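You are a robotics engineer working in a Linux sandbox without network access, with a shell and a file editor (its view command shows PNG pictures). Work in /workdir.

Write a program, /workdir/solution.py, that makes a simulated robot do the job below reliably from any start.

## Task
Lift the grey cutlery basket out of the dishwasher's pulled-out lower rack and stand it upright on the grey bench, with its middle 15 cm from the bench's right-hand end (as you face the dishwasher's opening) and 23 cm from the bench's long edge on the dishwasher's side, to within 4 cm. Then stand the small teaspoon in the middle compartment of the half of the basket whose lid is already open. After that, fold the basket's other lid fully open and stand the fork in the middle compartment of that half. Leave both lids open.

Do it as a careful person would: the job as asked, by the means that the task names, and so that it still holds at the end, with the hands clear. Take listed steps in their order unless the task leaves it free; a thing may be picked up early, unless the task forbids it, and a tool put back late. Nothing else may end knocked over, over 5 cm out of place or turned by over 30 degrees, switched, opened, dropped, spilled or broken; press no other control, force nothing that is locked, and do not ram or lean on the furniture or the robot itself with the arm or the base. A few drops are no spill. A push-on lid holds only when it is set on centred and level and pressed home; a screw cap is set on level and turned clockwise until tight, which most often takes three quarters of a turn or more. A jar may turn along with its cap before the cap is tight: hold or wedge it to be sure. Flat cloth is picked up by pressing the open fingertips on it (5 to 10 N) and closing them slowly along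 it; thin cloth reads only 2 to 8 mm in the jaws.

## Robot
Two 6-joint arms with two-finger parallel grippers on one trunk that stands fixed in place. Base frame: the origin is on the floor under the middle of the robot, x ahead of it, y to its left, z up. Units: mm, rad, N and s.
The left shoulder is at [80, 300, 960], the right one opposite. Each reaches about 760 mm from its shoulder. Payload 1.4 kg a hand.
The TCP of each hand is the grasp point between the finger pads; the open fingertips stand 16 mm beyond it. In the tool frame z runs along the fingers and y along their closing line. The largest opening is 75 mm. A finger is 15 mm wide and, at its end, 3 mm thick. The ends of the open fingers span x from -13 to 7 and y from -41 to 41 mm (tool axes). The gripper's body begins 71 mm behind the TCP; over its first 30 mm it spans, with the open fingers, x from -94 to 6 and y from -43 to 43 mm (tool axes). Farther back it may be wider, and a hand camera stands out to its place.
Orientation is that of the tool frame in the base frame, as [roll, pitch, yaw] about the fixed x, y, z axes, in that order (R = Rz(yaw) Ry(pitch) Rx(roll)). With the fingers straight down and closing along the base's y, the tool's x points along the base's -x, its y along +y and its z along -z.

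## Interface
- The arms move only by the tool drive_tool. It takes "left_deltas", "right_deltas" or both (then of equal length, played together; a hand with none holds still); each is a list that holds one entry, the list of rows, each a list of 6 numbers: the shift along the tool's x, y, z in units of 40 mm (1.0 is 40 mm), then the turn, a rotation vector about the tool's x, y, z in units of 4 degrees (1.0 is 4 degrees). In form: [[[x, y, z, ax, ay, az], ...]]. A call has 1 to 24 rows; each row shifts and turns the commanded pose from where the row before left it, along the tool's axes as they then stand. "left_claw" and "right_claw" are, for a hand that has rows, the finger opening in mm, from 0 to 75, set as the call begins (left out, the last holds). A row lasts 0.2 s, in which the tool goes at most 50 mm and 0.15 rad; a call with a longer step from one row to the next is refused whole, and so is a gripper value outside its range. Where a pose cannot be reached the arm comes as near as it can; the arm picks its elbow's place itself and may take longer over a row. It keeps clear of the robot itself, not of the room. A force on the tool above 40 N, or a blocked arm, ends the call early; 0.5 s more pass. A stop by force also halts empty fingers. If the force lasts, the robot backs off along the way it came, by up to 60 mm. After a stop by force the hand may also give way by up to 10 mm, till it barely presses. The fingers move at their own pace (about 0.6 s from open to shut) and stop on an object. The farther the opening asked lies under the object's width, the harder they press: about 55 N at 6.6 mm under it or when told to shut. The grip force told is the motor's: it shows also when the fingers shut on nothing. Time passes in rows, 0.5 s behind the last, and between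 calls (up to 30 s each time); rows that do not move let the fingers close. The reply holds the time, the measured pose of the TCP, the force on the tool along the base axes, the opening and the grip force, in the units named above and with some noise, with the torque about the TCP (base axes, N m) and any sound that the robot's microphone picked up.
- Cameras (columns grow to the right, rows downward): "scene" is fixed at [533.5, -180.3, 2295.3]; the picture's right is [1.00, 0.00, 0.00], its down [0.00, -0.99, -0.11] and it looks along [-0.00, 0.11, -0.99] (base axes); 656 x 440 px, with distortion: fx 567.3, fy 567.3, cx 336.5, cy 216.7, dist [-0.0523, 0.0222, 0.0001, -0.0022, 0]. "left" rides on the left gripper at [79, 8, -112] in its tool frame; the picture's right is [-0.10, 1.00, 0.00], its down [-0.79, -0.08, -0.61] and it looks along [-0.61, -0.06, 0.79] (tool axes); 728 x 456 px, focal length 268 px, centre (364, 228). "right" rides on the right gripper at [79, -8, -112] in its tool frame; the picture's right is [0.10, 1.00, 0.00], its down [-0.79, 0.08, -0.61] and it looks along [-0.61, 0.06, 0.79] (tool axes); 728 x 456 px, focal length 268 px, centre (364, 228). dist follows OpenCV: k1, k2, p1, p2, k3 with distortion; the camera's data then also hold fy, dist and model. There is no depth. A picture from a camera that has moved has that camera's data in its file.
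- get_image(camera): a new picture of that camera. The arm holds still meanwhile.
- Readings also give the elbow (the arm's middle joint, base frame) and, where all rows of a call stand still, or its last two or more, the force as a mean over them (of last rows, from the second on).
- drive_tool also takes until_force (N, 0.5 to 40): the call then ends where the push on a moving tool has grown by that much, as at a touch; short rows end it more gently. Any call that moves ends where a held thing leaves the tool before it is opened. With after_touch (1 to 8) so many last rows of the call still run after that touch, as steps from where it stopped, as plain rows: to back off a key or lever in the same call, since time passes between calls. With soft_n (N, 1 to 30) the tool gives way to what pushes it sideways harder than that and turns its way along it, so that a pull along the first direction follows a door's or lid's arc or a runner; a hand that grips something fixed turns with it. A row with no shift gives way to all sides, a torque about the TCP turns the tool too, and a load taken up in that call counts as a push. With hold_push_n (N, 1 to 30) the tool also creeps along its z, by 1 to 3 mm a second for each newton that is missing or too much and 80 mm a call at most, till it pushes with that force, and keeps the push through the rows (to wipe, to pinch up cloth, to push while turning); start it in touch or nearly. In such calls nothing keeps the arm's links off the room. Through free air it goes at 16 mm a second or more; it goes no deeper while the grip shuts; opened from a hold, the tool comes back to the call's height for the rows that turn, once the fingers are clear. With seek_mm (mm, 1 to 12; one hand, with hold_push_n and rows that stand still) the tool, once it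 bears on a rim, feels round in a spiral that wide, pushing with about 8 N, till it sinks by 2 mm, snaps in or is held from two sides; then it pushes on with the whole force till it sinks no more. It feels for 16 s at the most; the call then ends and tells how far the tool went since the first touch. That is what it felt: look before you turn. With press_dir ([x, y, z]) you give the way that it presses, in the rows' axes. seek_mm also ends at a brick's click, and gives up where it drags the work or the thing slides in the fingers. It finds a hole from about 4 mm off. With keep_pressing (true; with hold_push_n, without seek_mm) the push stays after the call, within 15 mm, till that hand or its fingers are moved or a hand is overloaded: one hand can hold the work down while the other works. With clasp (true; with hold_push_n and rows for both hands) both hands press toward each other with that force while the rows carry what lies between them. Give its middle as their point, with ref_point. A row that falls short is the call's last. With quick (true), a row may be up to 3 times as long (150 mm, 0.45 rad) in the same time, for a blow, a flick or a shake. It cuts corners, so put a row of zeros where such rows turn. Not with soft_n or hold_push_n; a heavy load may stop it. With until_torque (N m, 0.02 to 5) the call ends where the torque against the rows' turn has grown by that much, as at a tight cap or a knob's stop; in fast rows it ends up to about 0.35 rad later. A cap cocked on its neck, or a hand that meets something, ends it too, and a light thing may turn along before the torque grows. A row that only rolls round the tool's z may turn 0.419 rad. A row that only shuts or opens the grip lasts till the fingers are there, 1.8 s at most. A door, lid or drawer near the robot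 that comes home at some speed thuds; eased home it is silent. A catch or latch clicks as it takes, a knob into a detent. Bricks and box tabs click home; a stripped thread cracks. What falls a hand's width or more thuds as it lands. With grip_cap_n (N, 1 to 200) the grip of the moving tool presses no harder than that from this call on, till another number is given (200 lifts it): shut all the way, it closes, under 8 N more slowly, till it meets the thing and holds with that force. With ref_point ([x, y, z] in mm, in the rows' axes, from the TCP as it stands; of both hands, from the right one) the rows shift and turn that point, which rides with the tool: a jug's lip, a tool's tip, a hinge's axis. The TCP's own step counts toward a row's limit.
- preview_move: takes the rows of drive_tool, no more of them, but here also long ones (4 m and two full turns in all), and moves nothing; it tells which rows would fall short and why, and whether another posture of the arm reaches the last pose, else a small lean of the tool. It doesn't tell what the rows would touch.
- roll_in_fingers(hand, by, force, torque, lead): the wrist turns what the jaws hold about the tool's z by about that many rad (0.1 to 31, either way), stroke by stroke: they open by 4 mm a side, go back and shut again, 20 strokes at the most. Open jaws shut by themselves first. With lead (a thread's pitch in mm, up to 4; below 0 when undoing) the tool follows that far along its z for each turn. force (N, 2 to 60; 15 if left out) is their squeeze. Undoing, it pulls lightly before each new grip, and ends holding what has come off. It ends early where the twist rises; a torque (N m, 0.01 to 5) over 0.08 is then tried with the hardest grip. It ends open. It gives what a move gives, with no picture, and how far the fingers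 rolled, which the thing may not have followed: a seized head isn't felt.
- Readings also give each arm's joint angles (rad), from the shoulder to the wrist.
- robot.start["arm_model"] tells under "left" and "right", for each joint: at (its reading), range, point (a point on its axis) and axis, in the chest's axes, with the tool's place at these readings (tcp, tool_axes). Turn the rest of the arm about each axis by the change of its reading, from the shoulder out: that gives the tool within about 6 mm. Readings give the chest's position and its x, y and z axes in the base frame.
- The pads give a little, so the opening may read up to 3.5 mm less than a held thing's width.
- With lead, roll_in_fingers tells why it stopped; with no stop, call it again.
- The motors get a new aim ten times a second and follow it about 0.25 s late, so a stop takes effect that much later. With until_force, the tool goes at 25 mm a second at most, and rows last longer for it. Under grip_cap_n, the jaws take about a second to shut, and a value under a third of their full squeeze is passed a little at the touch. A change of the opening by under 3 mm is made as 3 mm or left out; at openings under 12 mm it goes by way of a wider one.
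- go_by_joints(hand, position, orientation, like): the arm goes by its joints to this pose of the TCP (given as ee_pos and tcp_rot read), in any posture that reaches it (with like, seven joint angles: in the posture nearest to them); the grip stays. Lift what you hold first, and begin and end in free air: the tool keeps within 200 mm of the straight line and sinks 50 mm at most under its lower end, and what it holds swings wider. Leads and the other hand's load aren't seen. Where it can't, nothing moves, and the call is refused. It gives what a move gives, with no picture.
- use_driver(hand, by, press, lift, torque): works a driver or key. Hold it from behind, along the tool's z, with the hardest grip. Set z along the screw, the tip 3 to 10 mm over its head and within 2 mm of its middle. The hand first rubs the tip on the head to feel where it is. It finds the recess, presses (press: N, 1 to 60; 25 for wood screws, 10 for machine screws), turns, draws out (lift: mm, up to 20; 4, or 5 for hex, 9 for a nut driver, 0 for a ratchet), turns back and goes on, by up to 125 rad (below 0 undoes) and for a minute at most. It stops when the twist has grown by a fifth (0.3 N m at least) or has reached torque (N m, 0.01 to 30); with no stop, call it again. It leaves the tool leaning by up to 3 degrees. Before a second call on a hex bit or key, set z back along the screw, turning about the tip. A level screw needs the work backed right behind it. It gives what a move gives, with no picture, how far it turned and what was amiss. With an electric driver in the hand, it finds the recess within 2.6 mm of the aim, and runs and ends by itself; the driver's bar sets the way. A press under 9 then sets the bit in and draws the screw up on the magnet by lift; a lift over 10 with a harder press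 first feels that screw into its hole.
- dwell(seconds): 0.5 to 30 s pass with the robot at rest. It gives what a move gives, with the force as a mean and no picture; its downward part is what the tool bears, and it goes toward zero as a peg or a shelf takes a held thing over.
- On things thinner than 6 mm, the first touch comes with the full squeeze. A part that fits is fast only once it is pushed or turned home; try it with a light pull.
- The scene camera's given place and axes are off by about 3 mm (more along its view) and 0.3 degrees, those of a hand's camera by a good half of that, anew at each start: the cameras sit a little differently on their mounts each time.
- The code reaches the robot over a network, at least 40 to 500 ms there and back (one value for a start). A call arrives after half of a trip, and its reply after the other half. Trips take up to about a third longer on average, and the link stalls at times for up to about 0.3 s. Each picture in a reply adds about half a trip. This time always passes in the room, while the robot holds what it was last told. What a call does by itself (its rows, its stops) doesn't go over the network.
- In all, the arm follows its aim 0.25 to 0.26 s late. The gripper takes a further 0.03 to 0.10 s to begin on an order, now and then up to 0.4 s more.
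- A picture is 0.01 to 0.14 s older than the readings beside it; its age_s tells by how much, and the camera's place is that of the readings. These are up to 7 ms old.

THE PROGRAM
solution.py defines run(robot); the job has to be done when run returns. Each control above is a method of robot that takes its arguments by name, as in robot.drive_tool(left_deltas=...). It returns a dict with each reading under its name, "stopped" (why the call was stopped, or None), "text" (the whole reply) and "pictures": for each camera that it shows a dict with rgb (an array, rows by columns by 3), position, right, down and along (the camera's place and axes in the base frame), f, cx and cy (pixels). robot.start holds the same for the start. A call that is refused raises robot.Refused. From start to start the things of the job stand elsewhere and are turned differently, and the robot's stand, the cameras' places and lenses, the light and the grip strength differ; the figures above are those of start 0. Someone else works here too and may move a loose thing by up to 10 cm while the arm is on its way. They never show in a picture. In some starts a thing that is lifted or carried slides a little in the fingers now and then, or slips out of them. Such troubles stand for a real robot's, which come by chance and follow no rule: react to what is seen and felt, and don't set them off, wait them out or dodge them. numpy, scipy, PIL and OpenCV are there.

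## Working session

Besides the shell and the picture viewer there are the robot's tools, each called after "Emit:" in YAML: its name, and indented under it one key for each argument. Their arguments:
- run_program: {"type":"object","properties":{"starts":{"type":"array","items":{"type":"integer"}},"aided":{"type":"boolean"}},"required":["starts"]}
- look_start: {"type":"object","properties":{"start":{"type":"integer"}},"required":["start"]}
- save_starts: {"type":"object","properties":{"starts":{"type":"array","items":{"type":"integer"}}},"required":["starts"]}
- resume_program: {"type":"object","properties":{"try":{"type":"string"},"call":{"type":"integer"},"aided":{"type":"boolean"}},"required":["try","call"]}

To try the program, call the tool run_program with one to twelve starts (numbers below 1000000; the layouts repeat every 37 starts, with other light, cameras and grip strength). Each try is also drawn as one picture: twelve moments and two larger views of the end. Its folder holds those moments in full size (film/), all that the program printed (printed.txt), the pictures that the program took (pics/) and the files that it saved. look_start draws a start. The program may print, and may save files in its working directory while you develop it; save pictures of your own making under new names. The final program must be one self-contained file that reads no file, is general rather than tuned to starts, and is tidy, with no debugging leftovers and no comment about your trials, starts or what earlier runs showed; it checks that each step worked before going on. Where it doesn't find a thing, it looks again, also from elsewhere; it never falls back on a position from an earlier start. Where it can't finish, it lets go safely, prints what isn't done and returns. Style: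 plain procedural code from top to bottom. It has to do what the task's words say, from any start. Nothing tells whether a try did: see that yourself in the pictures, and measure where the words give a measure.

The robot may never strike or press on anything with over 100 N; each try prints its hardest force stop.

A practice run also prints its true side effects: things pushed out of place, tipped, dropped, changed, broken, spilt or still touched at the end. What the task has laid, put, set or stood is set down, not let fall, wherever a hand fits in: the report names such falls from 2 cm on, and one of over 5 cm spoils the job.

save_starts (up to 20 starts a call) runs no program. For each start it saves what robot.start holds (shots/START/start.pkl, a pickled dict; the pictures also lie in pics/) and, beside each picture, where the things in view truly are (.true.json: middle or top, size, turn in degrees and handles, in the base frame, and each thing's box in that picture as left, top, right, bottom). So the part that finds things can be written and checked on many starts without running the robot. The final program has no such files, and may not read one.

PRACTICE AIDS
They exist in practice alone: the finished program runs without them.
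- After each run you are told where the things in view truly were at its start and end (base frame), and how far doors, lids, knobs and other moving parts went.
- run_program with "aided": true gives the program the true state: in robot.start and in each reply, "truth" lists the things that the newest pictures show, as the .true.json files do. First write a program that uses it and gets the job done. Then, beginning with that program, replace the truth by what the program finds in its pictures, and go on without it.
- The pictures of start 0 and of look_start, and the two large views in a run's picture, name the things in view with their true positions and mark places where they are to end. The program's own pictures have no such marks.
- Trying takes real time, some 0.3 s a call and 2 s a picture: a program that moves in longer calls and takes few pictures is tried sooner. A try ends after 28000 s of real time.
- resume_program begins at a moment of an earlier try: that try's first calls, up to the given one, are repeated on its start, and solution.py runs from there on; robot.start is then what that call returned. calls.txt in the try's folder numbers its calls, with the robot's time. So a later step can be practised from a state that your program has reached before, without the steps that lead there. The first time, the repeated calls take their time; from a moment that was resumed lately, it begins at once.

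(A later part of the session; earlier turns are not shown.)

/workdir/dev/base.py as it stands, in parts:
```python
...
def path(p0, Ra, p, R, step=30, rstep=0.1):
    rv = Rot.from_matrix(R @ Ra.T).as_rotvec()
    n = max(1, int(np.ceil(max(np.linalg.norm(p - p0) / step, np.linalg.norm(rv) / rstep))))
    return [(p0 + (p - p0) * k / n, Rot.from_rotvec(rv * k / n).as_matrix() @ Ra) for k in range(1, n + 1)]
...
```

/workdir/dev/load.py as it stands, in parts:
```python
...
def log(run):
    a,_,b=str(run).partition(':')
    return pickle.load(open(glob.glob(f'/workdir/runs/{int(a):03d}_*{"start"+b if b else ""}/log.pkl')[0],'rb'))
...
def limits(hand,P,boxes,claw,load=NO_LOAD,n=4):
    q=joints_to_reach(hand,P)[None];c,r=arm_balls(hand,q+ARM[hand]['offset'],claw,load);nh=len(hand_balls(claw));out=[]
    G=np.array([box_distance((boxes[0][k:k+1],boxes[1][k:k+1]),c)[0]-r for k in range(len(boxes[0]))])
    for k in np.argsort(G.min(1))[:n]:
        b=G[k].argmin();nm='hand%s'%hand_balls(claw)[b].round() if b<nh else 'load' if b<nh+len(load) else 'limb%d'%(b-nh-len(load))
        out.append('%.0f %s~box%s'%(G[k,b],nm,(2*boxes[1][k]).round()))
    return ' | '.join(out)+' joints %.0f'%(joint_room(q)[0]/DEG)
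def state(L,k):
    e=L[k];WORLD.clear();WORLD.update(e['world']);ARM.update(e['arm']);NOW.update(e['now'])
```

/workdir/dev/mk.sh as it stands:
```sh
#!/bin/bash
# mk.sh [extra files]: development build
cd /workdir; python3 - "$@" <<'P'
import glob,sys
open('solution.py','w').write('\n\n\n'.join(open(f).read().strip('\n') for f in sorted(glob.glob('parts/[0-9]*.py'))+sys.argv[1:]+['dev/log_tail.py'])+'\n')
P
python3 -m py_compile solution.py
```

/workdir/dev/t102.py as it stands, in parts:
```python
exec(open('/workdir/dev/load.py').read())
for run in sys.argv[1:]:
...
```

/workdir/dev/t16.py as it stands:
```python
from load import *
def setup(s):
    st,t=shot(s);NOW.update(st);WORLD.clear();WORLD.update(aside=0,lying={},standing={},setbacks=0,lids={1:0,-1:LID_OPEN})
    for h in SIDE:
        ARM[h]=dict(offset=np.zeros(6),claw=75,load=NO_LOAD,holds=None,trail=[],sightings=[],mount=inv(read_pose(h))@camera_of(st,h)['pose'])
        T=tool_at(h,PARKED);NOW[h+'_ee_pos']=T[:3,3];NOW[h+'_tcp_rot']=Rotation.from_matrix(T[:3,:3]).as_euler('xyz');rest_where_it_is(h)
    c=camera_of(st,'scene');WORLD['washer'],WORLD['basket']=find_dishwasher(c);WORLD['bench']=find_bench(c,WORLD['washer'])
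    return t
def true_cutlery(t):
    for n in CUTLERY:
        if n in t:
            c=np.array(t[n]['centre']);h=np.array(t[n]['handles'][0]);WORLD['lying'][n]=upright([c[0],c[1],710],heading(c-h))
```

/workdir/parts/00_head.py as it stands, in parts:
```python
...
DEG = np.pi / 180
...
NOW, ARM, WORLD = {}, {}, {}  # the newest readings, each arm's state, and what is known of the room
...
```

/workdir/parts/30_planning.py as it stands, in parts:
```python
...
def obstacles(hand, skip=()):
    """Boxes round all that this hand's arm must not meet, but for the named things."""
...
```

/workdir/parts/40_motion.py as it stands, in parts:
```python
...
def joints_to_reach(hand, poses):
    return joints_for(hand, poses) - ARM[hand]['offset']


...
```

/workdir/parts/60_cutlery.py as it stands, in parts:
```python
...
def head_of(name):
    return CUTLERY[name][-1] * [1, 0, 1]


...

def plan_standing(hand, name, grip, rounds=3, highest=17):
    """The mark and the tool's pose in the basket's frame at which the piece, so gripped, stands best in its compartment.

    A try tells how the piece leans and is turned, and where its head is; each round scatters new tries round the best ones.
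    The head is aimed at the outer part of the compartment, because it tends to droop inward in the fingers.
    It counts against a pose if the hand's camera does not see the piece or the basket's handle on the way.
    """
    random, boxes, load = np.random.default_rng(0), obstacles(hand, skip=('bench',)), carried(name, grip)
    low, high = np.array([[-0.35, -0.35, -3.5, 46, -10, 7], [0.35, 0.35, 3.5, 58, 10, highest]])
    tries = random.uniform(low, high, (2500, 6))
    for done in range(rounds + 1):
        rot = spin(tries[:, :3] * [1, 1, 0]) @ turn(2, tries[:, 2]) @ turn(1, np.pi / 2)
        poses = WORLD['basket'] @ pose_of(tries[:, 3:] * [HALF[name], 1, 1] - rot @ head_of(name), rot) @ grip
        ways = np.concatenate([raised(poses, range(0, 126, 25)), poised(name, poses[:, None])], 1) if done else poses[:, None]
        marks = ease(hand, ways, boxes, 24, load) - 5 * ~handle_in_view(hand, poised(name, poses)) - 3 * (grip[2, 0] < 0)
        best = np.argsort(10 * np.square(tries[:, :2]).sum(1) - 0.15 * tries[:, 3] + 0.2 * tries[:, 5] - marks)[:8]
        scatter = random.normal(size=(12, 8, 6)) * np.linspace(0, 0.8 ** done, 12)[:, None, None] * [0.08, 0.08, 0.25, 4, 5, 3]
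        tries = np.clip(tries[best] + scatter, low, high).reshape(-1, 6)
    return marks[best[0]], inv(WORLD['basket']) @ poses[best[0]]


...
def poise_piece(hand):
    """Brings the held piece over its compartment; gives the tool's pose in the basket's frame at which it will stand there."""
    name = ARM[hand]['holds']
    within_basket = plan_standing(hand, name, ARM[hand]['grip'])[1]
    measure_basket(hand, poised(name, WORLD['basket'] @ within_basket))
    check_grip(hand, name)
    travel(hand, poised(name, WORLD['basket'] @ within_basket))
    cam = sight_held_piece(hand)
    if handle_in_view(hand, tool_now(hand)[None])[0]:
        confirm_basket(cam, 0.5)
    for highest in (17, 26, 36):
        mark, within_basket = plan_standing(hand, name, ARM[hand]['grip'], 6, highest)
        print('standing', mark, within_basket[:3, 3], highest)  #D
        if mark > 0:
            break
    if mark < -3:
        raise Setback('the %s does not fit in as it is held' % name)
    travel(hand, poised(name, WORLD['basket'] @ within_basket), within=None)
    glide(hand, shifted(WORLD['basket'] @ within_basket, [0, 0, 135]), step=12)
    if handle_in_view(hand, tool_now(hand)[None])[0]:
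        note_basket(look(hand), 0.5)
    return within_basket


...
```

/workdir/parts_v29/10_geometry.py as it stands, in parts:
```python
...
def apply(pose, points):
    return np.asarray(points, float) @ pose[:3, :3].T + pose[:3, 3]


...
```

```bash
cd /workdir && export OMP_NUM_THREADS=1 OPENBLAS_NUM_THREADS=1 && python3 - <<'E'
import sys;sys.path.insert(0,'/workdir/dev');from ed import *
sub('60','def plan_standing(hand, name, grip, rounds=3, highest=17):','def plan_standing(hand, name, grip, rounds=3, slack=0):')
sub('60','''    It counts against a pose if the hand's camera does not see the piece or the basket's handle on the way.
''','''    It counts against a pose if the hand's camera does not see the piece or the basket's handle on the way.
    With slack, for a basket that stands close to the robot, the piece may lean more and its head may stay higher.
''')
sub('60','''    low, high = np.array([[-0.35, -0.35, -3.5, 46, -10, 7], [0.35, 0.35, 3.5, 58, 10, highest]])
    tries = random.uniform(low, high, (2500, 6))
''','''    low = np.array([-0.35, -0.35, -3.5, 46, -10, 7]) - slack * np.array([0.08, 0, 0, 0, 3, 0])
    high = np.array([0.35, 0.35, 3.5, 58, 10, 17]) + slack * np.array([0.08, 0, 0, 0, 3, 8])
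    tries = random.uniform(low, high, (2500 + 5000 * slack, 6))
''')
sub('60','''    for highest in (17, 26, 36):
        mark, within_basket = plan_standing(hand, name, ARM[hand]['grip'], 6, highest)
        print('standing', mark, within_basket[:3, 3], highest)  #D
        if mark > 0:
''','''    for slack in range(3):
        mark, within_basket = plan_standing(hand, name, ARM[hand]['grip'], 6, slack)
        print('standing', mark, within_basket[:3, 3], slack)  #D
        if mark > 4:
''')
E
cat > /tmp/x.py <<'E'
import sys;sys.path.insert(0,'/workdir/dev')
from load import *
for run,ks in (('29:59',(231,279,368,490)),('29:97',(166,237))):
  st,L=log(run)
  for k in ks:
    state(L,k);h='right'
    for hi in range(3):
        t0=time.time();m,P=plan_standing(h,'teaspoon',ARM[h]['grip'],6,hi);print(k,hi,round(m,1),apply(P@inv(ARM[h]['grip']),head_of('teaspoon')),(P@inv(ARM[h]['grip']))[:2,0]*57,joints_to_reach(h,WORLD['basket']@P)/DEG,limits(h,WORLD['basket']@P,obstacles(h,skip=('bench',)),24,ARM[h]['load'],2),round(time.time()-t0,1))
E
python3 /tmp/x.py; cat dev/t35.py
```

```text
231 0 -3.9 [-57.4  -5.4   7.2] [ -3.6 -19.4] [-14.4 -14.6 157.7  38.   53.3 -88.6] -4 hand[  87.    0. -114.   22.]~box[242. 864.  63.] | -4 hand[-57. -29. -35.   2.]~box[ 70. 198.   6.] joints 17 0.2
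231 1 4.2 [-54.4   8.6  25. ] [-1.7 23.4] [  2.4 -28.4 160.3  34.5 117.2  68.5] 4 hand[ -6.  34. -73.  12.]~box[ 9. 40.  6.] | 4 hand[  5. -17.   5.   2.]~box[  5. 226. 128.] joints 15 0.3
231 2 8.9 [-49.9  15.4  31.2] [-0.1 23.6] [  4.6 -32.7 160.7  36.7 117.2  69.9] 9 hand[-46.  26. -25.   2.]~box[ 70. 198.   6.] | 9 hand[  5. -14.  14.   2.]~box[  5. 226. 128.] joints 14 0.4
279 0 -2.8 [-56.5  -0.9   7. ] [ -3.2 -19. ] [-14.3 -14.4 158.1  37.1  52.8 -88.7] -3 hand[-57. -29. -35.   2.]~box[ 70. 198.   6.] | -3 hand[  87.    0. -114.   22.]~box[242. 864.  63.] joints 17 0.2
279 1 4.2 [-55.6   8.1  25. ] [-2.9 23.8] [ -0.6 -28.4 160.8  31.2 114.4  61.7] 4 hand[  87.    0. -114.   22.]~box[242. 864.  63.] | 4 hand[-57.  29. -35.   2.]~box[ 70. 198.   6.] joints 14 0.3
279 2 7.9 [-53.   12.1  31. ] [-1.3 23.4] [  1.5 -32.9 161.3  33.9 115.1  63.5] 8 hand[-46.  26. -25.   2.]~box[ 70. 198.   6.] | 8 hand[  87.    0. -114.   22.]~box[242. 864.  63.] joints 14 0.4
368 0 -4.0 [-58.   -1.9  14.1] [ -9.7 -16.4] [ -8.2 -21.4 158.4  34.1  54.9 -72.7] -4 hand[-35. -23. -15.   2.]~box[ 70. 198.   6.] | -3 hand[  87.    0. -114.   22.]~box[242. 864.  63.] joints 17 0.2
368 1 5.6 [-55.3  11.8  23.4] [-0.5 23.3] [  7.7 -27.7 158.9  36.4 118.8  68.1] 6 load~box[  5. 226. 128.] | 6 hand[  87.    0. -114.   22.]~box[242. 864.  63.] joints 16 0.3
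368 2 10.5 [-48.7  13.2  32.2] [ 2.8 22.6] [ 10.1 -32.8 159.3  39.8 120.4  71.7] 10 hand[  5. -14.  14.   2.]~box[  5. 226. 128.] | 11 hand[  87.    0. -114.   22.]~box[242. 864.  63.] joints 16 0.4
490 0 -0.3 [-57.2  -4.9   7. ] [ -3.1 -19.5] [-14.4 -15.8 159.5  36.2  53.  -91.4] -0 hand[  87.    0. -114.   22.]~box[242. 864.  63.] | -0 hand[ 5. 20. -5.  2.]~box[  5. 226. 128.] joints 15 0.2
490 1 0.5 [-53.7 -12.8  10.6] [ -1.8 -23.4] [-10.  -19.7 160.6  35.2  56.8 -88.6] 1 hand[ 5. 20. -5.  2.]~box[  5. 226. 128.] | 1 hand[-57. -29. -35.   2.]~box[ 70. 198.   6.] joints 14 0.3
490 2 7.1 [-53.9   9.1  32.6] [-1.3 25.1] [ -5.7 -37.8 164.   30.1 108.   50.1] 7 hand[  5. -17.   5.   2.]~box[  5. 226. 128.] | 8 hand[  87.    0. -114.   22.]~box[242. 864.  63.] joints 11 0.4
166 0 5.5 [-55.7   5.6  16.7] [-1.6 17.2] [ 18.2 -34.5 162.3  38.9 130.4  77.3] 6 load~box[  5. 226. 128.] | 6 hand[  87.    0. -114.   22.]~box[242. 864.  63.] joints 13 0.2
166 1 10.1 [-53.5 -13.   24.8] [ -1.6 -20. ] [-12.6 -52.7 167.3  42.   58.4 -72.9] 10 load~box[162.  85.  90.] | 10 hand[  87.    0. -114.   22.]~box[242. 864.  63.] joints 8 0.3
166 2 12.2 [-51.5  -8.5  30.4] [ -1.  -19.6] [-10.  -59.3 168.   42.8  59.7 -66.5] 12 load~box[162.  85.  90.] | 12 hand[-35. -23. -15.   2.]~box[ 70. 198.   6.] joints 7 0.4
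237 0 5.8 [-52.3   7.5  16. ] [-1.7 18.9] [ 17.8 -46.4 167.   37.1 126.4  68. ] 6 hand[  87.    0. -114.   22.]~box[242. 864.  63.] | 6 hand[-46.  26. -25.   2.]~box[ 70. 198.   6.] joints 8 0.2
237 1 8.2 [-56. -13.  22.] [ -2.7 -18.8] [-11.2 -53.1 167.5  42.7  58.2 -70.6] 8 hand[-46. -26. -25.   2.]~box[ 70. 198.   6.] | 8 hand[  87.    0. -114.   22.]~box[242. 864.  63.] joints 7 0.3
237 2 11.8 [-50.8  -8.9  29.4] [ -0.5 -18.9] [ -9.8 -58.6 167.6  44.8  58.  -68.7] 12 hand[  5.  23. -15.   2.]~box[242. 864.  63.] | 12 hand[-35. -23. -15.   2.]~box[ 70. 198.   6.] joints 7 0.4
from t16 import *
import t16,load
def _lay(hand,place): WORLD['lying'][_lay.name]=place
def _pick(hand,name,hold,skew=None): _lay.name=name
def _put(hand): WORLD['standing'][_lay.name]=HALF[_lay.name];WORLD['lying'].pop(_lay.name);print('  in by',hand)
def _down(hand,stand): WORLD['basket']=upright(stand[:3,3],heading(stand[:,0]))
def _shift(): WORLD['basket']=plan_shift()[2][-1]
G=make_room.__globals__;G.update(pick_up=_pick,lay_down=_lay,put_in_basket=_put,find_basket=lambda:None,take_basket=lambda *a:None,set_basket_down=_down,shift_basket=_shift)
for s in map(int,sys.argv[1:]):
    t=setup(s);true_cutlery(t);t0=time.time();print('== start',s)
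    try:
        place_basket();print(' time %.1f'%(time.time()-t0),'lid %.1f %s'%plan_lid(1)[:2])
        stand_piece('teaspoon');WORLD['lids'][1]=LID_OPEN;stand_piece('fork');print(' time %.1f'%(time.time()-t0))
    except Setback as e: print('SETBACK',e)
```

```bash
cd /workdir && export OMP_NUM_THREADS=1 OPENBLAS_NUM_THREADS=1 && (python3 dev/t35.py $(seq 0 2 36) > /tmp/a.txt 2>&1 & python3 dev/t35.py $(seq 1 2 36) > /tmp/b.txt 2>&1; wait); cat /tmp/a.txt /tmp/b.txt | grep -c 'in by'; grep -h -B3 -E 'SETBACK|Error' /tmp/a.txt /tmp/b.txt | cut -c1-200;  cat /tmp/a.txt /tmp/b.txt | awk '/== start/{if(s)print s; s=$3":"} /^relay|^early relay/{s=s" R("$2","int($3)")"} /^stand/{s=s" worth"} /^shift/{s=s" SHIFT"} /in by/{s=s" "$3} /lid/{s=s" lid"$4} END{print s}' | sort -n; dev/mk.sh
```

```text
74
0: worth lid48.1 left R(fork,14) R(fork,16) right
1: worth lid48.1 R(teaspoon,36) left R(fork,15) right
2: worth lid26.9 R(teaspoon,36) left R(fork,19) right
3: worth lid46.0 left R(fork,13) right
4: worth lid48.4 left R(fork,11) right
5: worth lid42.9 R(teaspoon,25) left R(fork,30) right
6: worth lid28.2 R(teaspoon,36) left R(fork,31) right
7: worth lid31.7 left R(fork,19) right
8: worth R(relay,0) lid31.7 R(teaspoon,17) left R(fork,18) right
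9: worth lid45.9 left R(fork,24) right
10: worth lid30.3 R(teaspoon,36) left R(fork,17) right
11: worth lid33.2 left R(fork,28) right
12: worth lid30.0 R(teaspoon,36) left R(fork,20) right
13: worth lid34.2 R(teaspoon,9) left R(fork,33) right
14: worth lid46.6 R(teaspoon,36) left R(fork,14) R(fork,18) right
15: worth lid28.5 R(teaspoon,36) left R(fork,36) right
16: worth R(relay,0) lid29.0 R(teaspoon,36) left R(fork,36) R(fork,36) right
17: worth R(relay,0) lid26.4 left right
18: worth lid27.0 R(teaspoon,36) left R(fork,32) right
19: worth lid27.5 R(teaspoon,26) left R(fork,18) right
20: worth lid45.3 R(teaspoon,36) left R(fork,18) right
21: worth lid25.9 left R(fork,11) right
22: worth R(relay,0) SHIFT lid11.3 R(teaspoon,36) right R(fork,36) left
23: worth SHIFT lid2.9 R(teaspoon,32) right R(fork,36) left
24: worth lid27.8 R(teaspoon,36) left R(fork,13) R(fork,17) right
25: worth R(relay,0) lid30.8 R(teaspoon,36) left R(fork,18) right
26: worth lid33.3 left R(fork,9) right
27: worth lid44.1 R(teaspoon,36) left R(fork,28) right
28: worth lid28.8 left R(fork,29) right
29: worth lid47.6 R(teaspoon,12) left R(fork,18) right
30: worth lid25.8 R(teaspoon,16) left R(fork,17) right
31: worth lid47.7 R(teaspoon,36) left R(fork,10) right
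32: worth lid30.9 R(teaspoon,36) left R(fork,36) right
33: worth lid26.9 left right
34: worth lid29.0 R(teaspoon,35) left R(fork,14) R(fork,18) right
35: worth lid48.2 R(teaspoon,36) left R(fork,23) right
36: worth lid32.4 R(teaspoon,26) left R(fork,15) right
```

Emit:
run_program:
  starts: [59,60,96,97,133,134,46,1045,1078,1156,1186,1168]
  aided: true

```text
start 59: the program ran to its end; ended at 505 s after 256 calls; force stops 0; side effects: basket tipped; basket was dropped, not set down; cutlery basket was let fall 14 cm into its place; picture: runs/040_start59/film.png
truly, at the start (base frame, mm): cutlery basket middle [361.0, -695.0, 946.0], turned 120.0 degrees; loading bench top [803.0, -682.0, 710.0], turned 135.0 degrees; teaspoon middle [562.0, -62.0, 717.0], turned 178.0 degrees; basket middle left well top [380.0, -728.0, 840.0], turned 120.0 degrees; right basket lid middle [336.0, -653.0, 965.0], turned to -0.0 degrees (shut 0.0, open 86.0); fork middle [373.0, -83.0, 721.0], turned 131.0 degrees; left basket lid middle [368.0, -707.0, 1001.0], turned to 86.0 degrees (shut 0.0, open 86.0); steel dishwasher lower rack middle [331.0, -744.0, 880.0], slid to 525.0 (shut 0.0, open 525.0); steel dishwasher door middle [354.0, -731.0, 764.0], turned to 90.0 degrees (shut 0.0, open 90.0); steel dishwasher tablet cover middle [552.0, -584.0, 814.0], slid to 66.0 (shut 0.0, open 66.0)
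truly, at the end (base frame, mm): cutlery basket middle [284.0, -151.0, 792.0], turned -89.0 degrees; loading bench top [803.0, -682.0, 710.0], turned 135.0 degrees; teaspoon middle [562.0, -62.0, 717.0], turned 178.0 degrees; right basket lid middle [284.0, -133.0, 841.0], turned to -0.0 degrees (shut 0.0, open 86.0); fork middle [375.0, -64.0, 721.0], turned 142.0 degrees; basket middle right well top [286.0, -258.0, 829.0], turned -89.0 degrees; steel dishwasher lower rack middle [331.0, -744.0, 880.0], slid to 525.0 (shut 0.0, open 525.0)
truly, parts that move: right basket lid turns from 0 (shut) to 86 (open) degrees: -0 at the start, -0 to 0.3 on the way, -0 at the end; left basket lid turns from 0 (shut) to 86 (open) degrees: 86 at the start, 27.8 to 86 on the way, 27.8 at the end; steel dishwasher lower rack slides from 0 (shut) to 525 (open) mm: 525 at the start, 525 to 525 on the way, 525 at the end; steel dishwasher door turns from 0 (shut) to 90 (open) degrees: 90 at the start, 90 to 90 on the way, 90 at the end; steel dishwasher tablet cover slides from 0 (shut) to 66 (open) mm: 66 at the start, 66 to 66 on the way, 66 at the end; steel dishwasher cover release key slides from 0 (shut) to 2 (open) mm: -0 at the start, -0 to -0 on the way, -0 at the end
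bar r t 428.1 p [ 273.8 -309.1  915.6] err [-0.5  0.5 -0.6] [-0.   0.4  0.3] F [0.9, 1.2, 0.4] open 49.8
Setback: the right hand does not hold the basket: it is 27.4 mm open
   at call 217 t 429.6 ['place_basket', 'shift_basket', 'take_hold', 'check_grip']
basket off by [31.9 23.3  0.1]
shift 1 1 19.172512631107406 right [  0. -35. 203.] [-0.  -0.2 -1. ] room 4.433990478515625
basket seen [ -0.3   3.6 -10.9] [ 79.2 -46.4  23. ]
227 at bar r t 445.9 p [ 279.1 -315.   919. ] err [0.5 0.8 0.6] [-0.  -0.1 -0.5] F [0.2, 1.5, 1.7] open 50.5
Setback: the right hand does not hold the basket: it is 28.1 mm open
   at call 228 t 447.3 ['place_basket', 'shift_basket', 'take_hold', 'check_grip']
Setback: the right arm was stopped in row 17 (right hand): the held thing left the tool; the commanded pose is now the measured one
   at call 231 t 455.5 ['place_basket', 'find_basket', 'look_from_above', 'park', 'travel', 'drive']
Setback: the right arm has not come where it was sent
   at call 235 t 462.2 ['place_basket', 'find_basket', 'look_from_above', 'park', 'travel']
basket off by [ 62.5 249.6  -0. ]
shift 18 18 17.19934872375398 right [  0. -35. 203.] [-0.  -0.3 -0.9] room -78.96572936349509
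basket seen None [2.9 2.  2. ]
Setback: the right hand does not see the basket where it was
   at call 240 t 468.2 ['place_basket', 'shift_basket', 'measure_basket', 'confirm_basket']
basket off by [ 57.4 249.   -0. ]
shift 18 18 21.68726723915407 right [  0. -35. 203.] [-0.  -0.2 -1. ] room -82.78115029591166
basket seen None [8.7 4.8 1. ]
Setback: the right hand does not see the basket where it was
   at call 245 t 478.6 ['place_basket', 'shift_basket', 'measure_basket', 'confirm_basket']
basket off by [ 62.1 250.2  -0. ]
shift 18 18 21.758314055144332 right [  0. -35. 203.] [-0.  -0.2 -1. ] room -79.29525261684117
basket seen None [24.7  3.7 10. ]
Setback: the right hand does not see the basket where it was
   at call 250 t 489.4 ['place_basket', 'shift_basket', 'measure_basket', 'confirm_basket']
basket off by [ 61.4 249.4  -0. ]
shift 18 18 21.705120496110208 right [  0. -35. 203.] [-0.  -0.2 -1. ] room -79.60788755318194
basket seen None [4.2 3.  2. ]
Setback: the right hand does not see the basket where it was
   at call 255 t 499.9 ['place_basket', 'shift_basket', 'measure_basket', 'confirm_basket']
Not done: stand the basket on the bench; see that the first lid is open; stand the teaspoon in the basket; open the second lid; stand the fork in the basket; check the result

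start 60: the program ran to its end; ended at 1245 s after 856 calls; force stops 0; side effects: none; picture: runs/040_start60/film.png
truly, at the start (base frame, mm): cutlery basket middle [361.0, -695.0, 946.0], turned 120.0 degrees; loading bench top [803.0, -682.0, 710.0], turned 135.0 degrees; teaspoon middle [547.0, -156.0, 717.0], turned -123.0 degrees; right basket lid middle [336.0, -653.0, 965.0], turned to -0.0 degrees (shut 0.0, open 86.0); fork middle [419.0, 12.0, 721.0], turned 76.0 degrees; left basket lid middle [368.0, -707.0, 1001.0], turned to 86.0 degrees (shut 0.0, open 86.0); steel dishwasher lower rack middle [331.0, -744.0, 880.0], slid to 525.0 (shut 0.0, open 525.0); steel dishwasher door middle [354.0, -731.0, 764.0], turned to 90.0 degrees (shut 0.0, open 90.0); steel dishwasher tablet cover middle [552.0, -584.0, 814.0], slid to 66.0 (shut 0.0, open 66.0)
truly, at the end (base frame, mm): cutlery basket middle [261.0, -273.0, 819.0], turned 10.0 degrees; loading bench top [803.0, -682.0, 710.0], turned 135.0 degrees; teaspoon middle [207.0, -289.0, 774.0], turned 110.0 degrees; basket middle left well top [223.0, -280.0, 713.0], turned 10.0 degrees; right basket lid middle [309.0, -265.0, 838.0], turned to -0.0 degrees (shut 0.0, open 86.0); fork middle [219.0, -273.0, 796.0], turned 140.0 degrees; basket middle right well top [300.0, -266.0, 713.0], turned 10.0 degrees; left basket lid middle [247.0, -276.0, 874.0], turned to 85.8 degrees (shut 0.0, open 86.0); steel dishwasher programme dial middle [482.0, -409.0, 733.0], turned to 90.0 degrees (shut 0.0, open 135.0); steel dishwasher tablet cover middle [552.0, -584.0, 814.0], slid to 66.0 (shut 0.0, open 66.0)
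truly, parts that move: right basket lid turns from 0 (shut) to 86 (open) degrees: -0 at the start, -0 to -0 on the way, -0 at the end; left basket lid turns from 0 (shut) to 86 (open) degrees: 86 at the start, 75.3 to 86 on the way, 85.8 at the end; steel dishwasher lower rack slides from 0 (shut) to 525 (open) mm: 525 at the start, 525 to 525 on the way, 525 at the end; steel dishwasher door turns from 0 (shut) to 90 (open) degrees: 90 at the start, 90 to 90 on the way, 90 at the end; steel dishwasher tablet cover slides from 0 (shut) to 66 (open) mm: 66 at the start, 66 to 66 on the way, 66 at the end; steel dishwasher cover release key slides from 0 (shut) to 2 (open) mm: -0 at the start, -0 to -0 on the way, -0 at the end; steel dishwasher programme dial turns from 0 (shut) to 135 (open) degrees: 90 at the start, 90 to 90 on the way, 90 at the end
t off by [31.7 30.   0.1]
shift 1 1 29.999999999999996 right [  0. -35. 203.] [ 0.  0. -1.] room -0.783538818359375
basket seen [-5.2  7.3  5.7] [ 80.  -56.7  23. ]
824 at bar r t 1205.8 p [ 265.9 -301.3  934.6] err [-0.   0.5 -0.1] [ 0.  -0.2 -0.1] F [0.6, -0.4, 2.4] open 49.6
825 holds r t 1207.2 p [ 265.2 -301.4  933.1] err [-0.7  0.3 -1.6] [-0.1  0.3 -0.3] F [-0.5, -0.7, 1.1] open 18.6
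827 hop r t 1209.8 p [ 264.8 -302.8  978.5] err [-1.1 -1.  -1.2] [-0.4  0.   0.3] F [0.5, 0.5, -5.8] open 18.6
828 carried r t 1210.5 p [ 260.7 -310.2  980. ] err [-0.2 -0.5  0.4] [-0.5 -0.2  0.2] F [0.6, 1.4, -4.0] open 18.6
830 touch r t 1212.7 p [ 265.5 -315.1  952.6] err [ 4.5 -5.4  7. ] [-1.1 -1.6  0.8] F [2.3, -3.6, 5.9] open 18.6
basket off by [31.9 33.4  0.1]
shift 1 1 29.999999999999996 right [  0. -35. 203.] [ 0.  0. -1.] room -0.783538818359375
basket seen [-6.   6.6  5.6] [ 70.9 -62.2  24. ]
843 at bar r t 1230.6 p [ 265.6 -298.9  935.7] err [1.7 0.3 1. ] [-0.1 -0.4 -0. ] F [0.0, -0.9, 1.4] open 49.6
844 holds r t 1232.2 p [ 264.9 -299.1  935.1] err [1.  0.1 0.4] [-0.1 -0.2 -0.1] F [-0.6, 0.5, 1.6] open 18.6
847 hop r t 1235.5 p [ 264.5 -299.5  979.2] err [ 0.6 -0.3 -0.4] [-0.1  0.1 -0.1] F [0.7, 0.5, -5.0] open 18.6
848 carried r t 1236.3 p [ 261.1 -310.5  979. ] err [ 0.9 -0.2 -0.6] [-0.2 -0.4 -0.2] F [-2.3, 3.0, -5.0] open 18.6
853 touch r t 1240.8 p [ 264.1 -311.9  941.3] err [ 4.  -1.5  7.7] [-0.2 -1.6  0.2] F [1.9, -1.2, 5.2] open 18.6
Setback: the basket does not stand at its place
   at call 856 t 1244.7 ['open_lid', 'place_basket']
Traceback (most recent call last):
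  File "solution.py", line 1792, in run
    try: _run(_Spy(robot))
         ~~~~^^^^^^^^^^^^^
  File "solution.py", line 1760, in run
    while steps and attempt(*steps[0][1:]):
                    ~~~~~~~^^^^^^^^^^^^^^^
  File "solution.py", line 1741, in attempt
    _note(trouble)  #D
    ~~~~~^^^^^^^^^
  File "solution.py", line 1789, in _note
    if not isinstance(trouble, (Setback, WORLD['robot'].Refused)) or _SEEN.count(_SEEN[-1]) >= 5: raise trouble
                                                                                                  ^^^^^^^^^^^^^
  File "solution.py", line 1737, in attempt
    step(*args)
    ~~~~^^^^^^^
  File "solution.py", line 1388, in open_lid
    place_basket()
    ~~~~~~~~~~~~^^
  File "solution.py", line 1359, in place_basket
    raise Setback('the basket does not stand at its place')
<run_path>.Setback: the basket does not stand at its place

start 96: the program ran to its end; ended at 1322 s after 492 calls; force stops 0; side effects: none; picture: runs/040_start96/film.png
truly, at the start (base frame, mm): cutlery basket middle [361.0, -695.0, 946.0], turned 120.0 degrees; loading bench top [803.0, -682.0, 710.0], turned 135.0 degrees; teaspoon middle [562.0, -62.0, 717.0], turned 178.0 degrees; right basket lid middle [336.0, -653.0, 965.0], turned to -0.0 degrees (shut 0.0, open 86.0); fork middle [373.0, -83.0, 721.0], turned 131.0 degrees; left basket lid middle [368.0, -707.0, 1001.0], turned to 86.0 degrees (shut 0.0, open 86.0); steel dishwasher lower rack middle [331.0, -744.0, 880.0], slid to 525.0 (shut 0.0, open 525.0); steel dishwasher door middle [354.0, -731.0, 764.0], turned to 90.0 degrees (shut 0.0, open 90.0); steel dishwasher tablet cover middle [552.0, -584.0, 814.0], slid to 66.0 (shut 0.0, open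 66.0)
truly, at the end (base frame, mm): cutlery basket middle [251.0, -283.0, 819.0], turned 0.0 degrees; loading bench top [803.0, -682.0, 710.0], turned 135.0 degrees; teaspoon middle [545.0, -374.0, 764.0], turned -164.0 degrees; right basket lid middle [300.0, -283.0, 838.0], turned to -0.0 degrees (shut 0.0, open 86.0); fork middle [393.0, -28.0, 721.0], turned 45.0 degrees; basket middle right well top [290.0, -283.0, 713.0], turned 0.0 degrees; left basket lid middle [236.0, -283.0, 874.0], turned to 86.0 degrees (shut 0.0, open 86.0); steel dishwasher lower rack middle [331.0, -744.0, 880.0], slid to 525.0 (shut 0.0, open 525.0); steel dishwasher door middle [354.0, -731.0, 764.0], turned to 90.0 degrees (shut 0.0, open 90.0); steel dishwasher tablet cover middle [552.0, -584.0, 814.0], slid to 66.0 (shut 0.0, open 66.0)
truly, parts that move: right basket lid turns from 0 (shut) to 86 (open) degrees: -0 at the start, -0 to -0 on the way, -0 at the end; left basket lid turns from 0 (shut) to 86 (open) degrees: 86 at the start, 85.8 to 86 on the way, 86 at the end; steel dishwasher lower rack slides from 0 (shut) to 525 (open) mm: 525 at the start, 525 to 525 on the way, 525 at the end; steel dishwasher door turns from 0 (shut) to 90 (open) degrees: 90 at the start, 90 to 90 on the way, 90 at the end; steel dishwasher tablet cover slides from 0 (shut) to 66 (open) mm: 66 at the start, 66 to 66 on the way, 66 at the end; steel dishwasher cover release key slides from 0 (shut) to 2 (open) mm: -0 at the start, -0 to -0 on the way, -0 at the end; front cup shelf turns from 0 (shut) to 95 (open) degrees: -0 at the start, -0 to -0 on the way, -0 at the end
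ay([ 192., -437.])), ('fork', np.float64(0.1), array([ 140., -517.]))]
find teaspoon [ 192.1 -437.   711.8] [('teaspoon', np.float64(0.13), array([ 163., -442.]))]
Setback: the teaspoon is not to be seen on the bench
   at call 453 t 1173.2 ['stand_piece']
find teaspoon [392.8 -28.6 710. ] [('fork', np.float64(0.33), array([384., -30.])), ('teaspoon', np.float64(0.11), array([370.,  -5.])), ('fork', np.float64(0.08), array([466.,  29.]))]
find teaspoon [ 313.7 -125.7  710. ] [('fork', np.float64(0.49), array([391., -27.])), ('fork', np.float64(0.14), array([ 316., -125.]))]
find teaspoon [ 380.1 -357.   710. ] [('teaspoon', np.float64(0.09), array([ 378., -366.]))]
find teaspoon [ 510.9 -273.6  710. ] [('fork', np.float64(0.16), array([ 337., -398.]))]
find teaspoon [ 337.  -397.6  713.7] []
find teaspoon [467.5   9.1 710. ] [('fork', np.float64(0.43), array([391., -26.])), ('teaspoon', np.float64(0.11), array([ 326., -107.])), ('teaspoon', np.float64(0.1), array([449.,  46.]))]
find teaspoon [ 630.7 -153.   710. ] []
find teaspoon [ 213.8 -246.4  710. ] [('teaspoon', np.float64(0.09), array([323., -67.]))]
find teaspoon [ 377.  -408.4  710. ] [('fork', np.float64(0.08), array([ 351., -374.]))]
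find teaspoon [  87.  -374.1  710. ] [('teaspoon', np.float64(0.14), array([ 145., -504.]))]
find teaspoon [ 145.  -504.   720.4] [('fork', np.float64(0.17), array([ 129., -514.])), ('teaspoon', np.float64(0.09), array([ 139., -447.]))]
find teaspoon [ 250.2 -536.2  710. ] [('teaspoon', np.float64(0.11), array([ 288., -427.]))]
Setback: the teaspoon is not to be seen on the bench
   at call 492 t 1321.1 ['stand_piece']
Traceback (most recent call last):
  File "solution.py", line 1792, in run
    try: _run(_Spy(robot))
         ~~~~^^^^^^^^^^^^^
  File "solution.py", line 1760, in run
    while steps and attempt(*steps[0][1:]):
                    ~~~~~~~^^^^^^^^^^^^^^^
  File "solution.py", line 1741, in attempt
    _note(trouble)  #D
    ~~~~~^^^^^^^^^
  File "solution.py", line 1789, in _note
    if not isinstance(trouble, (Setback, WORLD['robot'].Refused)) or _SEEN.count(_SEEN[-1]) >= 5: raise trouble
                                                                                                  ^^^^^^^^^^^^^
  File "solution.py", line 1737, in attempt
    step(*args)
    ~~~~^^^^^^^
  File "solution.py", line 1679, in stand_piece
    raise Setback('the %s is not to be seen on the bench' % name)
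<run_path>.Setback: the teaspoon is not to be seen on the bench

start 97: the program ran to its end; ended at 1273 s after 565 calls; force stops 0; side effects: none; picture: runs/040_start97/film.png
truly, at the start (base frame, mm): cutlery basket middle [361.0, -695.0, 946.0], turned 120.0 degrees; loading bench top [803.0, -682.0, 710.0], turned 135.0 degrees; teaspoon middle [547.0, -156.0, 717.0], turned -123.0 degrees; right basket lid middle [336.0, -653.0, 965.0], turned to -0.0 degrees (shut 0.0, open 86.0); fork middle [419.0, 12.0, 721.0], turned 76.0 degrees; left basket lid middle [368.0, -707.0, 1001.0], turned to 86.0 degrees (shut 0.0, open 86.0); steel dishwasher lower rack middle [331.0, -744.0, 880.0], slid to 525.0 (shut 0.0, open 525.0); steel dishwasher door middle [354.0, -731.0, 764.0], turned to 90.0 degrees (shut 0.0, open 90.0); steel dishwasher tablet cover middle [552.0, -584.0, 814.0], slid to 66.0 (shut 0.0, open 66.0)
truly, at the end (base frame, mm): cutlery basket middle [260.0, -286.0, 819.0], turned 10.0 degrees; loading bench top [803.0, -682.0, 710.0], turned 135.0 degrees; teaspoon middle [218.0, -285.0, 779.0], turned -100.0 degrees; right basket lid middle [275.0, -283.0, 874.0], turned to 86.0 degrees (shut 0.0, open 86.0); fork middle [322.0, -250.0, 807.0], turned -95.0 degrees; basket middle right well top [299.0, -279.0, 713.0], turned 10.0 degrees; left basket lid middle [246.0, -288.0, 874.0], turned to 86.0 degrees (shut 0.0, open 86.0)
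truly, parts that move: right basket lid turns from 0 (shut) to 86 (open) degrees: -0 at the start, -0 to 86 on the way, 86 at the end; left basket lid turns from 0 (shut) to 86 (open) degrees: 86 at the start, 85.7 to 86 on the way, 86 at the end; steel dishwasher lower rack slides from 0 (shut) to 525 (open) mm: 525 at the start, 525 to 525 on the way, 525 at the end; steel dishwasher door turns from 0 (shut) to 90 (open) degrees: 90 at the start, 90 to 90 on the way, 90 at the end; steel dishwasher tablet cover slides from 0 (shut) to 66 (open) mm: 66 at the start, 66 to 66 on the way, 66 at the end; steel dishwasher cover release key slides from 0 (shut) to 2 (open) mm: -0 at the start, -0 to -0 on the way, -0 at the end
[ 63.5 -39.9  23. ]
lid 1 0.25 0.3698645
lid plan 14.217196897550739 left [-38.4 -41.   -9.8]
450 swept l t 1074.6 p [ 289.6 -270.1  914. ] err [ 5.1 -1.7  2.2] [-0.4 -0.2  0.4] F [5.6, -4.0, -1.6] open 0.0
basket off by [25.8 21.2  0.1]
basket seen [8.2 5.5 4.1] [87.8 68.5 23. ]
lid 1 89.5 0.44747338
basket off by [26.  20.8  0.1]
fork options 13l56/-56 13l64/-56 11l56/-72 11l74/-56 [-255.2 -255.2 -255.2 -255.2]
relay fork 36.0 left [412.9  -2.5 710. ] -125.20000000000002 [-0.1  0.  -1. ] 0.0
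fork seen [415.9  13.  709.7] 75.48657950243036
fork tracked [419.4  13.7 709.4] 75.87320262690474 0.2679608130489599
479 touch l t 1132.3 p [409.9 -38.9 729. ] err [ 2.8 -3.3  9.2] [-0.4 -0.7 -0.2] F [-4.4, 4.7, 5.2] open 50.0
sits [-52.2  -0.4  19.2] [-50.8   0.   16.4] 9.2
in hand 0.56 [ 4.  -0.5 -0.2] [-0.5  0.   0.2]
basket off by [25.9 20.6  0.1]
fork options 13l56/-56 13l64/-56 11l56/-72 11l74/-56 [30.  30.  29.8 30. ]
fork seen [408.7   1.3 708.6] -125.67521099987881
fork tracked [409.3   1.8 710.9] -125.76842866817775 0.1639086569668258
517 touch l t 1192.4 p [447.6  53.1 728.2] err [1.8 0.7 8.5] [-0.   0.3  0.2] F [-6.1, 1.1, 4.9] open 50.0
sits [-63.6   1.4  17.2] [-62.5   0.   18.9] 9.5
in hand 0.68 [ 2.8 -0.2  0.2] [ 0.1 -0.1  0.1]
basket seen [ 0.1 -3.8  5.2] [  55.8 -103.1   16. ]
in hand 0.44 [0.4 0.4 0.1] [0.1 0.  0.2]
basket seen [12.  13.9  2.1] [95.7 16.5 18. ]
standing 14.304229736328125 [ 58.9  32.5 169.2] 0
536 foot [ 49.8  -0.6 133.5] l t 1226.8 p [ 319.8 -241.7 1009.5] err [-0.4 -1.  -1. ] [-0.1  0.1  0.3] F [2.9, -4.5, 1.3] open 9.5
538 foot [49.6  1.5 98.4] l t 1229.2 p [ 319.3 -240.2  974.5] err [-0.9  0.5 -1. ] [0. 0. 0.] F [-5.6, 5.6, -0.9] open 9.5
539 foot [51.1  0.6 61.1] l t 1230.8 p [ 320.7 -240.9  937.2] err [ 0.5 -0.2  1.7] [ 0.  -0.   0.1] F [0.1, -1.1, 1.2] open 9.5
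540 foot [50.8  0.2 24.9] l t 1232.3 p [ 320.5 -241.4  901. ] err [ 0.3 -0.7  0.5] [ 0.  -0.   0.1] F [-3.3, 3.4, 2.5] open 9.5
550 touch [52.6 -7.7 -1.5] 26 l t 1241.6 p [ 321.3 -244.   873.6] err [ 1.1 -3.3 13.1] [-1.8 -0.9 -0.4] F [-0.6, 1.4, 3.7] open 9.5
basket off by [25.9 20.7  0.1]
Setback: the left arm finds no free way
   at call 556 t 1254.7 ['check_the_end', 'open_lid', 'measure_lid', 'measure_basket', 'look_from', 'travel']
basket off by [26.  21.   0.1]
basket seen [8.  6.5 3.3] [88.1 76.1 23. ]
lid 1 89.5 0.4456254
basket off by [26.1 21.   0.1]
basket seen [-6.7 -1.8  2. ] [ 64.7 -80.6  24. ]
lid -1 88.0 0.5688692
basket off by [26.  20.8  0.1]
Done.

start 133: the program ran to its end; ended at 673 s after 405 calls; force stops 0; side effects: none; picture: runs/040_start133/film.png
truly, at the start (base frame, mm): cutlery basket middle [361.0, -695.0, 946.0], turned 120.0 degrees; loading bench top [803.0, -682.0, 710.0], turned 135.0 degrees; teaspoon middle [562.0, -62.0, 717.0], turned 178.0 degrees; basket middle left well top [380.0, -729.0, 840.0], turned 120.0 degrees; right basket lid middle [336.0, -653.0, 965.0], turned to -0.0 degrees (shut 0.0, open 86.0); fork middle [373.0, -83.0, 721.0], turned 131.0 degrees; left basket lid middle [368.0, -707.0, 1001.0], turned to 86.0 degrees (shut 0.0, open 86.0); steel dishwasher lower rack middle [331.0, -744.0, 880.0], slid to 524.6 (shut 0.0, open 525.0); steel dishwasher door middle [354.0, -731.0, 764.0], turned to 90.0 degrees (shut 0.0, open 90.0); steel dishwasher tablet cover middle [552.0, -584.0, 814.0], slid to 66.0 (shut 0.0, open 66.0)
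truly, at the end (base frame, mm): cutlery basket middle [258.0, -287.0, 819.0], turned 0.0 degrees; loading bench top [803.0, -682.0, 710.0], turned 135.0 degrees; teaspoon middle [225.0, -286.0, 776.0], turned -95.0 degrees; right basket lid middle [306.0, -287.0, 838.0], turned to -0.0 degrees (shut 0.0, open 86.0); fork middle [394.0, -19.0, 721.0], turned 45.0 degrees; basket middle right well top [297.0, -287.0, 713.0], turned 0.0 degrees; left basket lid middle [243.0, -287.0, 874.0], turned to 86.0 degrees (shut 0.0, open 86.0)
truly, parts that move: right basket lid turns from 0 (shut) to 86 (open) degrees: -0 at the start, -0 to -0 on the way, -0 at the end; left basket lid turns from 0 (shut) to 86 (open) degrees: 86 at the start, 76.8 to 86 on the way, 86 at the end; steel dishwasher lower rack slides from 0 (shut) to 525 (open) mm: 524.6 at the start, 524.6 to 525 on the way, 525 at the end; steel dishwasher door turns from 0 (shut) to 90 (open) degrees: 90 at the start, 90 to 90 on the way, 90 at the end; steel dishwasher tablet cover slides from 0 (shut) to 66 (open) mm: 66 at the start, 66 to 66 on the way, 66 at the end; steel dishwasher cover release key slides from 0 (shut) to 2 (open) mm: -0 at the start, -0 to -0 on the way, -0 at the end
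.7] [-0.   0.   0.2] F [2.9, 1.5, -1.4] open 18.7
396 touch r t 661.5 p [ 262.  -254.9  920. ] err [1.9 0.2 6.1] [ 0.1 -0.2  0.4] F [1.5, 0.2, 3.8] open 18.7
basket off by [26.7 17.9  0.1]
Setback: the left arm finds no free way
   at call 401 t 669.7 ['open_lid', 'measure_lid', 'measure_basket', 'look_from', 'travel']
basket off by [26.7 17.8  0.1]
Setback: the left arm finds no free way
   at call 402 t 669.7 ['open_lid', 'measure_lid', 'measure_basket', 'look_from', 'travel']
basket off by [26.9 17.3  0.1]
Setback: the left arm finds no free way
   at call 403 t 669.7 ['open_lid', 'measure_lid', 'measure_basket', 'look_from', 'travel']
basket off by [26.8 17.8  0.1]
Setback: the left arm finds no free way
   at call 404 t 669.7 ['open_lid', 'measure_lid', 'measure_basket', 'look_from', 'travel']
basket off by [26.9 17.7  0.1]
Setback: the left arm finds no free way
   at call 405 t 669.7 ['open_lid', 'measure_lid', 'measure_basket', 'look_from', 'travel']
Traceback (most recent call last):
  File "solution.py", line 1792, in run
    try: _run(_Spy(robot))
         ~~~~^^^^^^^^^^^^^
  File "solution.py", line 1760, in run
    while steps and attempt(*steps[0][1:]):
                    ~~~~~~~^^^^^^^^^^^^^^^
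  File "solution.py", line 1741, in attempt
    _note(trouble)  #D
    ~~~~~^^^^^^^^^
  File "solution.py", line 1789, in _note
    if not isinstance(trouble, (Setback, WORLD['robot'].Refused)) or _SEEN.count(_SEEN[-1]) >= 5: raise trouble
                                                                                                  ^^^^^^^^^^^^^
  File "solution.py", line 1737, in attempt
    step(*args)
    ~~~~^^^^^^^
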